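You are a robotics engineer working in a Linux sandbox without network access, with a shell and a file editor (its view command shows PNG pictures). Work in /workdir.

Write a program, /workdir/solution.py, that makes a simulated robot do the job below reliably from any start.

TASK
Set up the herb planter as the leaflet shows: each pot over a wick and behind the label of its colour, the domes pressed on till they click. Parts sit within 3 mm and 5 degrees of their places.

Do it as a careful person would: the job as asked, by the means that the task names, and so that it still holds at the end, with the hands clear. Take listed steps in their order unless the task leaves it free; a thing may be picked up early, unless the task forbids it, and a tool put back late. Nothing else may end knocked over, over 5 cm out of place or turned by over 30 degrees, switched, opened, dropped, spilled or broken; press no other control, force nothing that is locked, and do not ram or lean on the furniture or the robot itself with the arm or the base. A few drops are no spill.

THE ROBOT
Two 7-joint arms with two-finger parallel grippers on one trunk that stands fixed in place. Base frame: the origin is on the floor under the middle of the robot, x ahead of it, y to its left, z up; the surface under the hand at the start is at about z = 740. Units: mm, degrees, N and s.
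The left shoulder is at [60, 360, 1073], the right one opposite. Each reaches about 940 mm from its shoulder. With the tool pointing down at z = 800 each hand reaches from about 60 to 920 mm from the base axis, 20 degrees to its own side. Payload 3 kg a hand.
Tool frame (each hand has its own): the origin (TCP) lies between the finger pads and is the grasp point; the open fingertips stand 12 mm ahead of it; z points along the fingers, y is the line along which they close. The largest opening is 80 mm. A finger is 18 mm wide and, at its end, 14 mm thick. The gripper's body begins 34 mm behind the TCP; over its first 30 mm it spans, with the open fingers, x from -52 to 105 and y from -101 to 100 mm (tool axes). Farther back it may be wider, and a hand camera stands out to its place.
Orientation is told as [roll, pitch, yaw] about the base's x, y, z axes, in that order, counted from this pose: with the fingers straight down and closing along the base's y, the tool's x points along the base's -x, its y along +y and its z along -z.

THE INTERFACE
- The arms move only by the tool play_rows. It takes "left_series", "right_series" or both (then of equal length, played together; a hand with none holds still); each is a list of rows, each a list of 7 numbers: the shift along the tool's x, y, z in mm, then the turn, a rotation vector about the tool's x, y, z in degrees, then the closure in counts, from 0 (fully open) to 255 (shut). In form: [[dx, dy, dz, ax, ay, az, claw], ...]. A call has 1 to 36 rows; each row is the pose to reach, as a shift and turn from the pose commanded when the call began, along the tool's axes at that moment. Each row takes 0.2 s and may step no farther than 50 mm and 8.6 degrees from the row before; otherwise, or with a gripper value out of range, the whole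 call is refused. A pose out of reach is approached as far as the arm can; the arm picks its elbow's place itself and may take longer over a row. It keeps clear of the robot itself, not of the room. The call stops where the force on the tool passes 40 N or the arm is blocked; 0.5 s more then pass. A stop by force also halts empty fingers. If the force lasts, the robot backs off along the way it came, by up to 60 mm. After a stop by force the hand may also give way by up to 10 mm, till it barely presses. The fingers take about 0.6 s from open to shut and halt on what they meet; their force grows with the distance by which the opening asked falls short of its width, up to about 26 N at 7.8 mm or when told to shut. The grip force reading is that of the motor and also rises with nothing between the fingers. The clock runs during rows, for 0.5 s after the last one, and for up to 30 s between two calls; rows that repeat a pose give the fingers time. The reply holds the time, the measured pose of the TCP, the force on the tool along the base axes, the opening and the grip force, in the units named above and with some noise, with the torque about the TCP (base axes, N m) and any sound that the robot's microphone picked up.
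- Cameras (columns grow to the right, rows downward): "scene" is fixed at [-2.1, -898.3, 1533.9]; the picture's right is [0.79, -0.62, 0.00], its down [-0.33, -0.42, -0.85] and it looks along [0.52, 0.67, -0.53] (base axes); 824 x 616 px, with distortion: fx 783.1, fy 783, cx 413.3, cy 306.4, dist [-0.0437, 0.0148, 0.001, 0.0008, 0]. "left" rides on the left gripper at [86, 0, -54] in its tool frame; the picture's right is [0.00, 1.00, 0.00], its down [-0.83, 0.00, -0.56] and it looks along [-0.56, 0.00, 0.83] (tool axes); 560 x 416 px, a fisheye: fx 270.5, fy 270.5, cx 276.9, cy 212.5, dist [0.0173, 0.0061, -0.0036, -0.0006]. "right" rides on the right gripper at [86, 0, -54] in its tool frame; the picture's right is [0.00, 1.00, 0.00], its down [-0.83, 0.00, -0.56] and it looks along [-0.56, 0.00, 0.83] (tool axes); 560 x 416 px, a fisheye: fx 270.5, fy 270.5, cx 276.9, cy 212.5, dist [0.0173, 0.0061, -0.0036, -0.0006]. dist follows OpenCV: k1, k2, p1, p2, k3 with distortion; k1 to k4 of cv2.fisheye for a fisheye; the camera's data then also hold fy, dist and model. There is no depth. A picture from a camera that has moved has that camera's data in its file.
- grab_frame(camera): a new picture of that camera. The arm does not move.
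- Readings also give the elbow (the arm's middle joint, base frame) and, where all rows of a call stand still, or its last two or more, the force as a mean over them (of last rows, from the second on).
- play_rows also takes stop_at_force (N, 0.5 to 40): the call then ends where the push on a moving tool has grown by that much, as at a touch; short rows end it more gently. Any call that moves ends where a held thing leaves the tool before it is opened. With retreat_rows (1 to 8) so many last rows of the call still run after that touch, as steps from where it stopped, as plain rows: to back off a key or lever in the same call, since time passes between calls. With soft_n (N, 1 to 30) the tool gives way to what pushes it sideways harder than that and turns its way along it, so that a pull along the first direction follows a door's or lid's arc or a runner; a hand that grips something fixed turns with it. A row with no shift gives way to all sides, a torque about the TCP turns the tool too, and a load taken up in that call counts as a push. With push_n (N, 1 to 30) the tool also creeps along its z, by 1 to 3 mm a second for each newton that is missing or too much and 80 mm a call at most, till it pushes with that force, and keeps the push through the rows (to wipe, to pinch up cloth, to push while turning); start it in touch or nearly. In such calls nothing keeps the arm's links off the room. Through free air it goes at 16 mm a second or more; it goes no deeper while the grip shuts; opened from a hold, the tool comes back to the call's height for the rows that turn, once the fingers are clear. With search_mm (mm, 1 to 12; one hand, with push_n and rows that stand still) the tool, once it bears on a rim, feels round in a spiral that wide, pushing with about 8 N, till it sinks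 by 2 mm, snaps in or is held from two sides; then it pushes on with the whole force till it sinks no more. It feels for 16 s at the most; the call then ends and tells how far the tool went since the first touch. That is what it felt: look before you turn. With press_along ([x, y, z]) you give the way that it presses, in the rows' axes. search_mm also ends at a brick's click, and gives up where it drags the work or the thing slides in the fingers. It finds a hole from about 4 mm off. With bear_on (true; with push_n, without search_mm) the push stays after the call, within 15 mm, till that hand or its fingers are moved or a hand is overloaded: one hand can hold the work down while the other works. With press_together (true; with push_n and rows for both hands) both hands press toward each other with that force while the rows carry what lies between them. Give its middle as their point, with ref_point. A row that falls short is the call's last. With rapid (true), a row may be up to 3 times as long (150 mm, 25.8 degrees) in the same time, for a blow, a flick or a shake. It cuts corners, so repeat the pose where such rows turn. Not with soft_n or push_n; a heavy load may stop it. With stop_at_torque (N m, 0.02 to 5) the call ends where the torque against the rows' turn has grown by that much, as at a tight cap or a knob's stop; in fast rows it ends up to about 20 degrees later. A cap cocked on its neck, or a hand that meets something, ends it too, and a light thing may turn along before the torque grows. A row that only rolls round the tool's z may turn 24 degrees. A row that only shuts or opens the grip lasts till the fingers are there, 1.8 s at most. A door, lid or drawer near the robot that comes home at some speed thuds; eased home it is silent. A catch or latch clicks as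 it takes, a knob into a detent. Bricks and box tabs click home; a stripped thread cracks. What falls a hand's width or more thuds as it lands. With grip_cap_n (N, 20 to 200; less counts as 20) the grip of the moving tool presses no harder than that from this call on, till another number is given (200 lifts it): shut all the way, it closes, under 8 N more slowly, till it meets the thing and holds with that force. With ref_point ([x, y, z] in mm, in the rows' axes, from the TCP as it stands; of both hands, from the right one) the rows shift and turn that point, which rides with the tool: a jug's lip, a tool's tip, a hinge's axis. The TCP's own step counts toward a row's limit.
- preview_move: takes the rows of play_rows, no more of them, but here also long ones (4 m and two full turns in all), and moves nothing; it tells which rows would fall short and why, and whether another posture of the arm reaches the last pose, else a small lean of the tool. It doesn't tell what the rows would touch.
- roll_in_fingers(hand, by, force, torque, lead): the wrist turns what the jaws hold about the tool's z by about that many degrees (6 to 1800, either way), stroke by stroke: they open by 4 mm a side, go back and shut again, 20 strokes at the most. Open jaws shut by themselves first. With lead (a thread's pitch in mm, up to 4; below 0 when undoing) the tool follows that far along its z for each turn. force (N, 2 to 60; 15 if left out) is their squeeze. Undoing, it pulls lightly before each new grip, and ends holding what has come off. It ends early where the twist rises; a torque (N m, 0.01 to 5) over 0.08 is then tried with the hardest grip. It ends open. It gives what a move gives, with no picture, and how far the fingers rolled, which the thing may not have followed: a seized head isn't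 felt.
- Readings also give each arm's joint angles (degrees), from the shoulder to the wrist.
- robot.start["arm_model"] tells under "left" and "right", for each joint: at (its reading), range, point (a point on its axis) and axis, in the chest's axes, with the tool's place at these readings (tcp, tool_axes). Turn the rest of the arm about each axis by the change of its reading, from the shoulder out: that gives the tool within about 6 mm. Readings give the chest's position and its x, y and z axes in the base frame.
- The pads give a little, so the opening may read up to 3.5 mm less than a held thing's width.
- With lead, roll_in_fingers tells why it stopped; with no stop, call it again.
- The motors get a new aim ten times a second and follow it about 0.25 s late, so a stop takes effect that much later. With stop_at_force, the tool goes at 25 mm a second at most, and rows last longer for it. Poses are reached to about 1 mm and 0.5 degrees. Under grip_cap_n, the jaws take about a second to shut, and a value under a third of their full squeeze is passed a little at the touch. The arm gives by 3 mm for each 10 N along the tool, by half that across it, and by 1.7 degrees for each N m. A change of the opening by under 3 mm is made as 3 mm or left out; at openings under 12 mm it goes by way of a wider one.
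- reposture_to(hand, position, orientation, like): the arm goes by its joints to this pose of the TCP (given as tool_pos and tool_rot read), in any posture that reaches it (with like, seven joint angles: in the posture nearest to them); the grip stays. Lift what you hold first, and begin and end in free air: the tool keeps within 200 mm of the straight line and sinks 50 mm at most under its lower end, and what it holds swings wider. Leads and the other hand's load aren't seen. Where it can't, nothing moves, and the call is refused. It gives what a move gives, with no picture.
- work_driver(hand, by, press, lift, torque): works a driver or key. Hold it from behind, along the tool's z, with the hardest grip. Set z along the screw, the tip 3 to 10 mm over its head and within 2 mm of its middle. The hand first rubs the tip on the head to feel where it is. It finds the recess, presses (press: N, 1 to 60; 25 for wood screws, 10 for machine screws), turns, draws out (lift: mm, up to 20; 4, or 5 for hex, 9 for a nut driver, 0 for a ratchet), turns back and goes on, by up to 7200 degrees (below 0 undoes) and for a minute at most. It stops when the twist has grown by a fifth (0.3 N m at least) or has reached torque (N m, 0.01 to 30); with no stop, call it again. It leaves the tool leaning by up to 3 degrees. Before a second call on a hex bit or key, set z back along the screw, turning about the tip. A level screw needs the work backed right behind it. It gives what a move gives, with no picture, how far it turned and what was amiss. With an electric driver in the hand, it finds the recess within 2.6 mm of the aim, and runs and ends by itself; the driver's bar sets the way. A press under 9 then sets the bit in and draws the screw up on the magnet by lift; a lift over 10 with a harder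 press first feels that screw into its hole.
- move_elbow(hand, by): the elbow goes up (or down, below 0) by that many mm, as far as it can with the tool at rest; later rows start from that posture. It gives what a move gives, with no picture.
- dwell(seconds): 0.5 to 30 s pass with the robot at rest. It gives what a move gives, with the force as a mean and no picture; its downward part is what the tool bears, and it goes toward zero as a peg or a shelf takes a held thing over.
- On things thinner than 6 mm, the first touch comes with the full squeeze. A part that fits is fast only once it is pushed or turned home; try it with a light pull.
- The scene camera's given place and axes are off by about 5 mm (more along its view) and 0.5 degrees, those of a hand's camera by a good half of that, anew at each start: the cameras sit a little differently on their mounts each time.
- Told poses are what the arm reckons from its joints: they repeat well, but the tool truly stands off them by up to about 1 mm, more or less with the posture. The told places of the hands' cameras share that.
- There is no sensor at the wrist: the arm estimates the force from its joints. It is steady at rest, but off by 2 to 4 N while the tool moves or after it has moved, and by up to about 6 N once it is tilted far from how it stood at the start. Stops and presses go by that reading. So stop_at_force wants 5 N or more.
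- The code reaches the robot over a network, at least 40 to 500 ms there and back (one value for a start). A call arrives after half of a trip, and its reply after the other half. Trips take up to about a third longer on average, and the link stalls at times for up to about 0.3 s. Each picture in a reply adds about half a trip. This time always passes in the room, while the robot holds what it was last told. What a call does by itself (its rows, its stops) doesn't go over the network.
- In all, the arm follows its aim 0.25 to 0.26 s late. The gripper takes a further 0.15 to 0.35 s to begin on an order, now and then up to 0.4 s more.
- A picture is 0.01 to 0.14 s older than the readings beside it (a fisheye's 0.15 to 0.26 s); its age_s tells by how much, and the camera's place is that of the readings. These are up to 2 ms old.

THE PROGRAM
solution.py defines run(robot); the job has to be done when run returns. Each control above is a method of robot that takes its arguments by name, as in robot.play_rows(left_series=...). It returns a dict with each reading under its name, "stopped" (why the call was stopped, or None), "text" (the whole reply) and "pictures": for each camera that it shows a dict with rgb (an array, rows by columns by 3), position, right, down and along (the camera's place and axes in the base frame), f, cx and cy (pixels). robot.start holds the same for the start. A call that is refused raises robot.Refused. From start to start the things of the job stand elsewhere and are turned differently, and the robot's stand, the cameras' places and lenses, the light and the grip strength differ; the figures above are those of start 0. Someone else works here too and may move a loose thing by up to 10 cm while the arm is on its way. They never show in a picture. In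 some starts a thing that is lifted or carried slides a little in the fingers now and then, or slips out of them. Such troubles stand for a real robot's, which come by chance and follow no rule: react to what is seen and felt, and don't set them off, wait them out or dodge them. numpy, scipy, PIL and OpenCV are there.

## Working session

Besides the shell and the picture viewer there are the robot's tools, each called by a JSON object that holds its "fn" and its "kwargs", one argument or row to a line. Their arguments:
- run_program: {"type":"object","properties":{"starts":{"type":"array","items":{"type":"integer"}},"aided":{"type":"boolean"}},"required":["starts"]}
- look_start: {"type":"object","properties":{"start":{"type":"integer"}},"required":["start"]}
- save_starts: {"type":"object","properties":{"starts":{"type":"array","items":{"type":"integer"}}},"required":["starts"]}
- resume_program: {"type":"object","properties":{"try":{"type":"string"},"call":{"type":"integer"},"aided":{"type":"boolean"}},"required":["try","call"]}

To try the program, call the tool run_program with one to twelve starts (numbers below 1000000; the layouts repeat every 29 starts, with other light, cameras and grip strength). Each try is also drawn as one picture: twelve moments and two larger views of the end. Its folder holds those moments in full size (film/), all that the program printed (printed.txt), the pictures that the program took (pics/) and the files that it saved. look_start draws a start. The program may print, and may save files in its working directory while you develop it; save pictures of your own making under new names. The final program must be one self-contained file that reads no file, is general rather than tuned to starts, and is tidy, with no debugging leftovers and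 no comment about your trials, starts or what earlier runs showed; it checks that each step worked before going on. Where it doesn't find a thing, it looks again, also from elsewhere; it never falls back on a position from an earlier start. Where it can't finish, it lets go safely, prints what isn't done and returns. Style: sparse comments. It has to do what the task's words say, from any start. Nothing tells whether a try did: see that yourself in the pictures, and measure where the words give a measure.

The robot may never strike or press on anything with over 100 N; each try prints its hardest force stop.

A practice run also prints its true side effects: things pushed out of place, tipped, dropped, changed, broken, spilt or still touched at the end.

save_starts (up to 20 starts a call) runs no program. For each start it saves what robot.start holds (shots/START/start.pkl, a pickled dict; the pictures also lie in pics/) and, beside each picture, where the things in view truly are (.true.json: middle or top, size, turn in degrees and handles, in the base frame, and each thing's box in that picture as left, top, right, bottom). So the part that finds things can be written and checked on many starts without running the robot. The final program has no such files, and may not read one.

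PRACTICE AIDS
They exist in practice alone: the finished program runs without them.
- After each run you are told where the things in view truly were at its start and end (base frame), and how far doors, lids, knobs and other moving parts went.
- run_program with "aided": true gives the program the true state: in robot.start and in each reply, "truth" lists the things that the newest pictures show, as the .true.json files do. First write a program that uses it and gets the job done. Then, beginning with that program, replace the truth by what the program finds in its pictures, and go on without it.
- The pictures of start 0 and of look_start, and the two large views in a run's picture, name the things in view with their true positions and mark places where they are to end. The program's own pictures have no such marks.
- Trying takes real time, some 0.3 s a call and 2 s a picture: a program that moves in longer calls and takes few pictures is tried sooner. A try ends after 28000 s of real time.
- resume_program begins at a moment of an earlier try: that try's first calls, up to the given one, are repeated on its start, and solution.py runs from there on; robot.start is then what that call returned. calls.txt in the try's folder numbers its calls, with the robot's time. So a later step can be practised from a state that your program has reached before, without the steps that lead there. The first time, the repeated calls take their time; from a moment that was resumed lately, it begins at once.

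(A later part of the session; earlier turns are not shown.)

View /tmp/a.png

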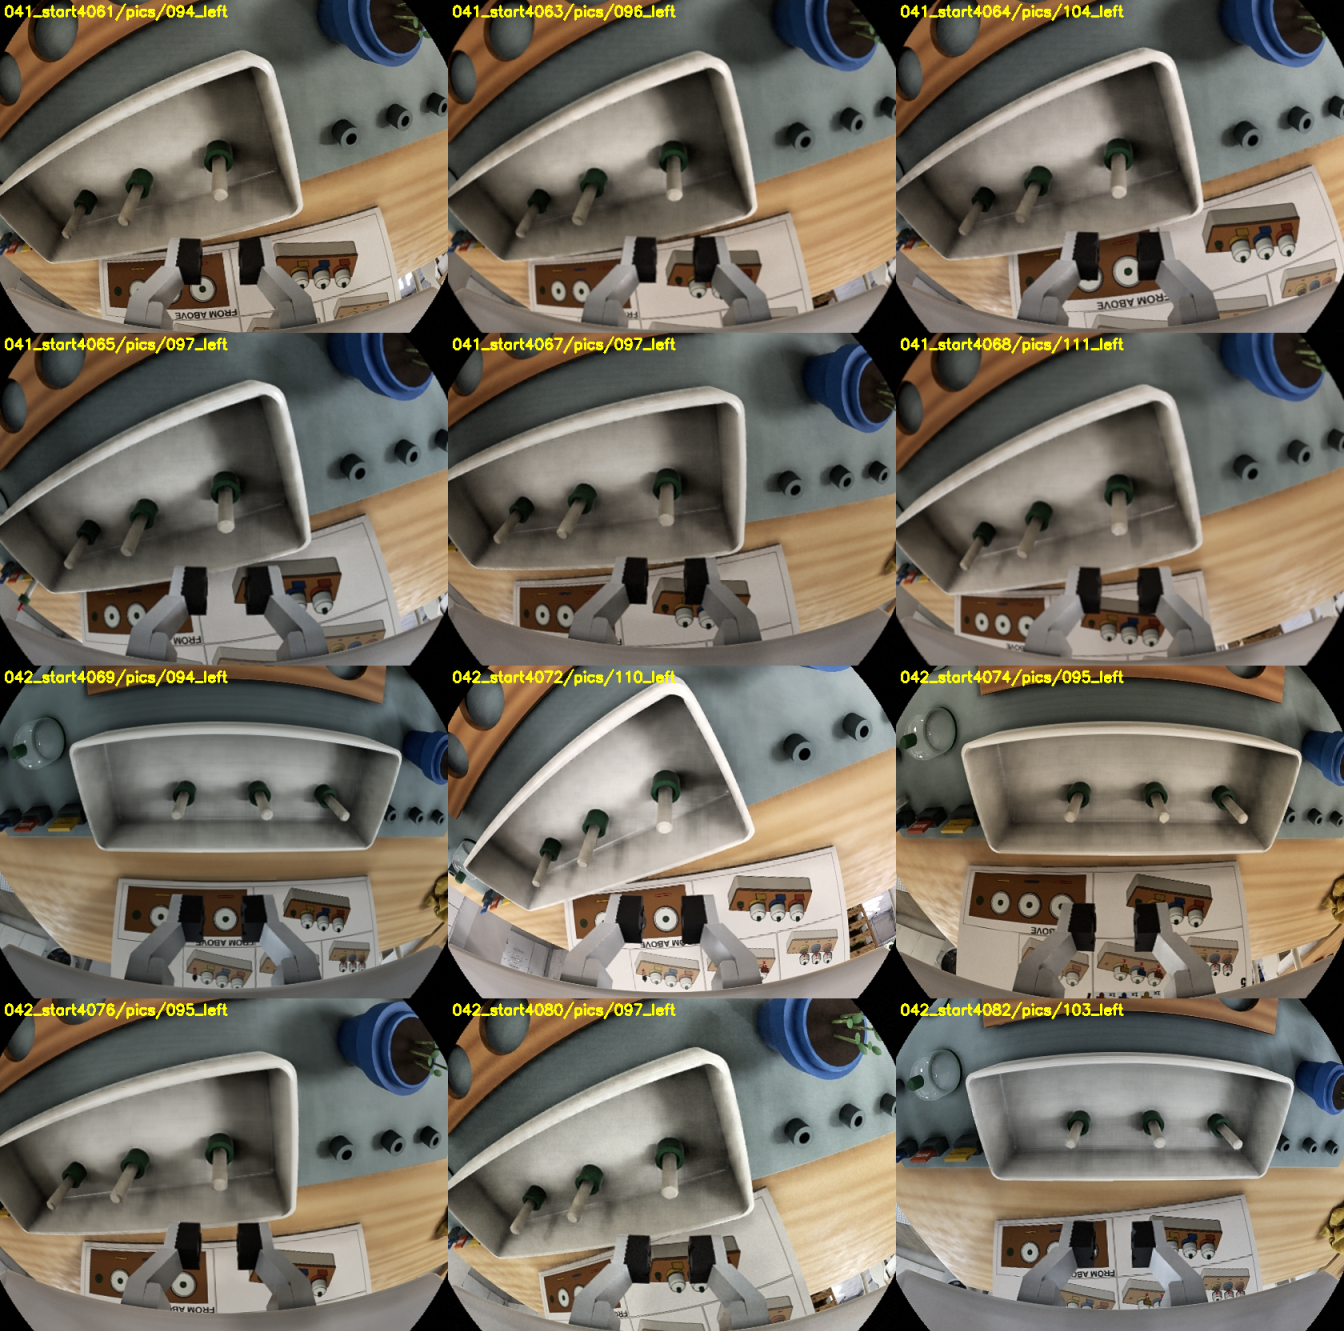

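View /workdir/runs/041_start4065/film.png

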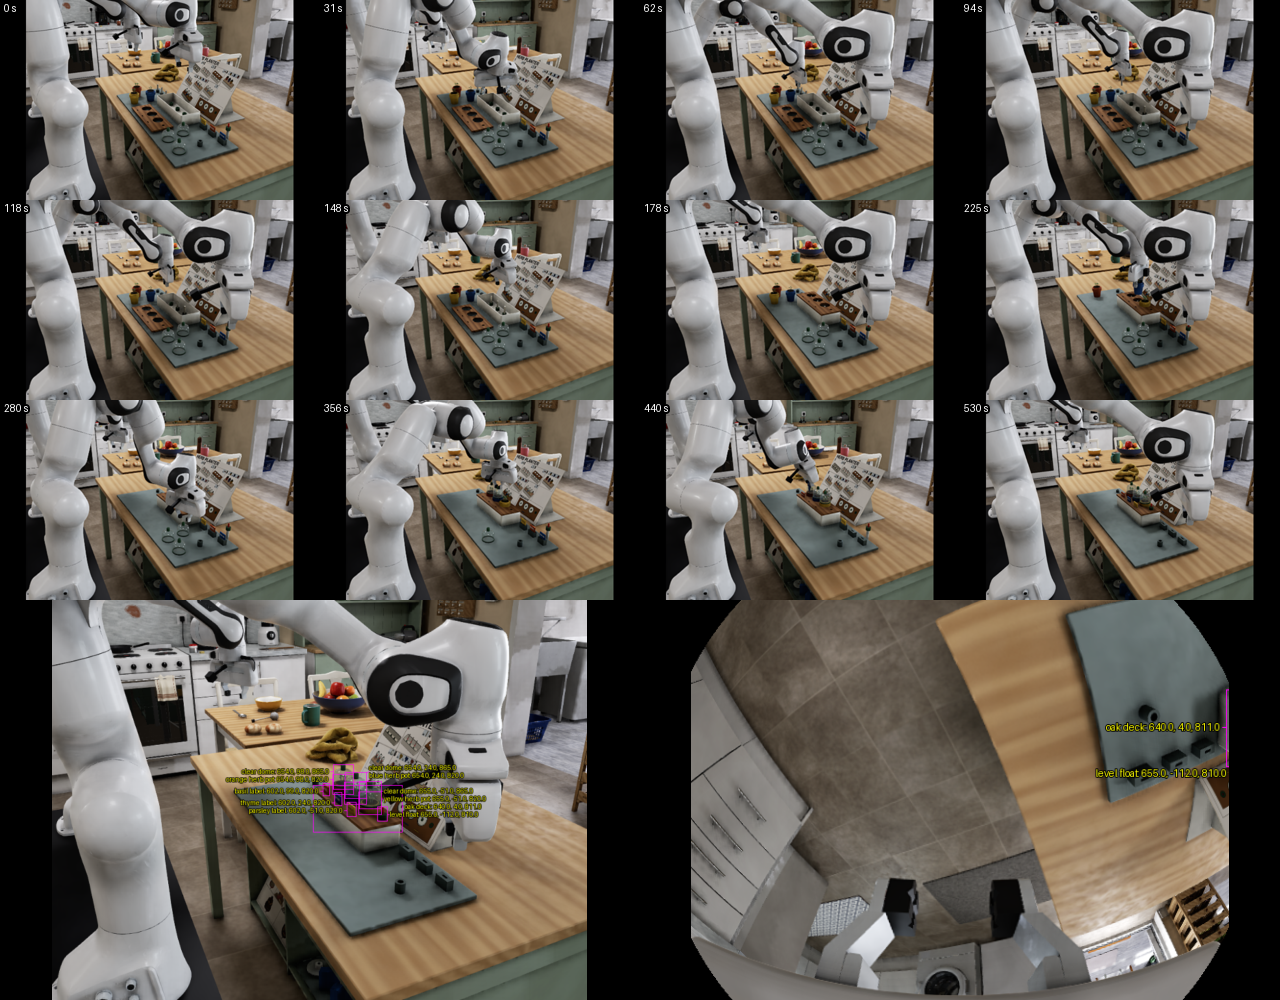

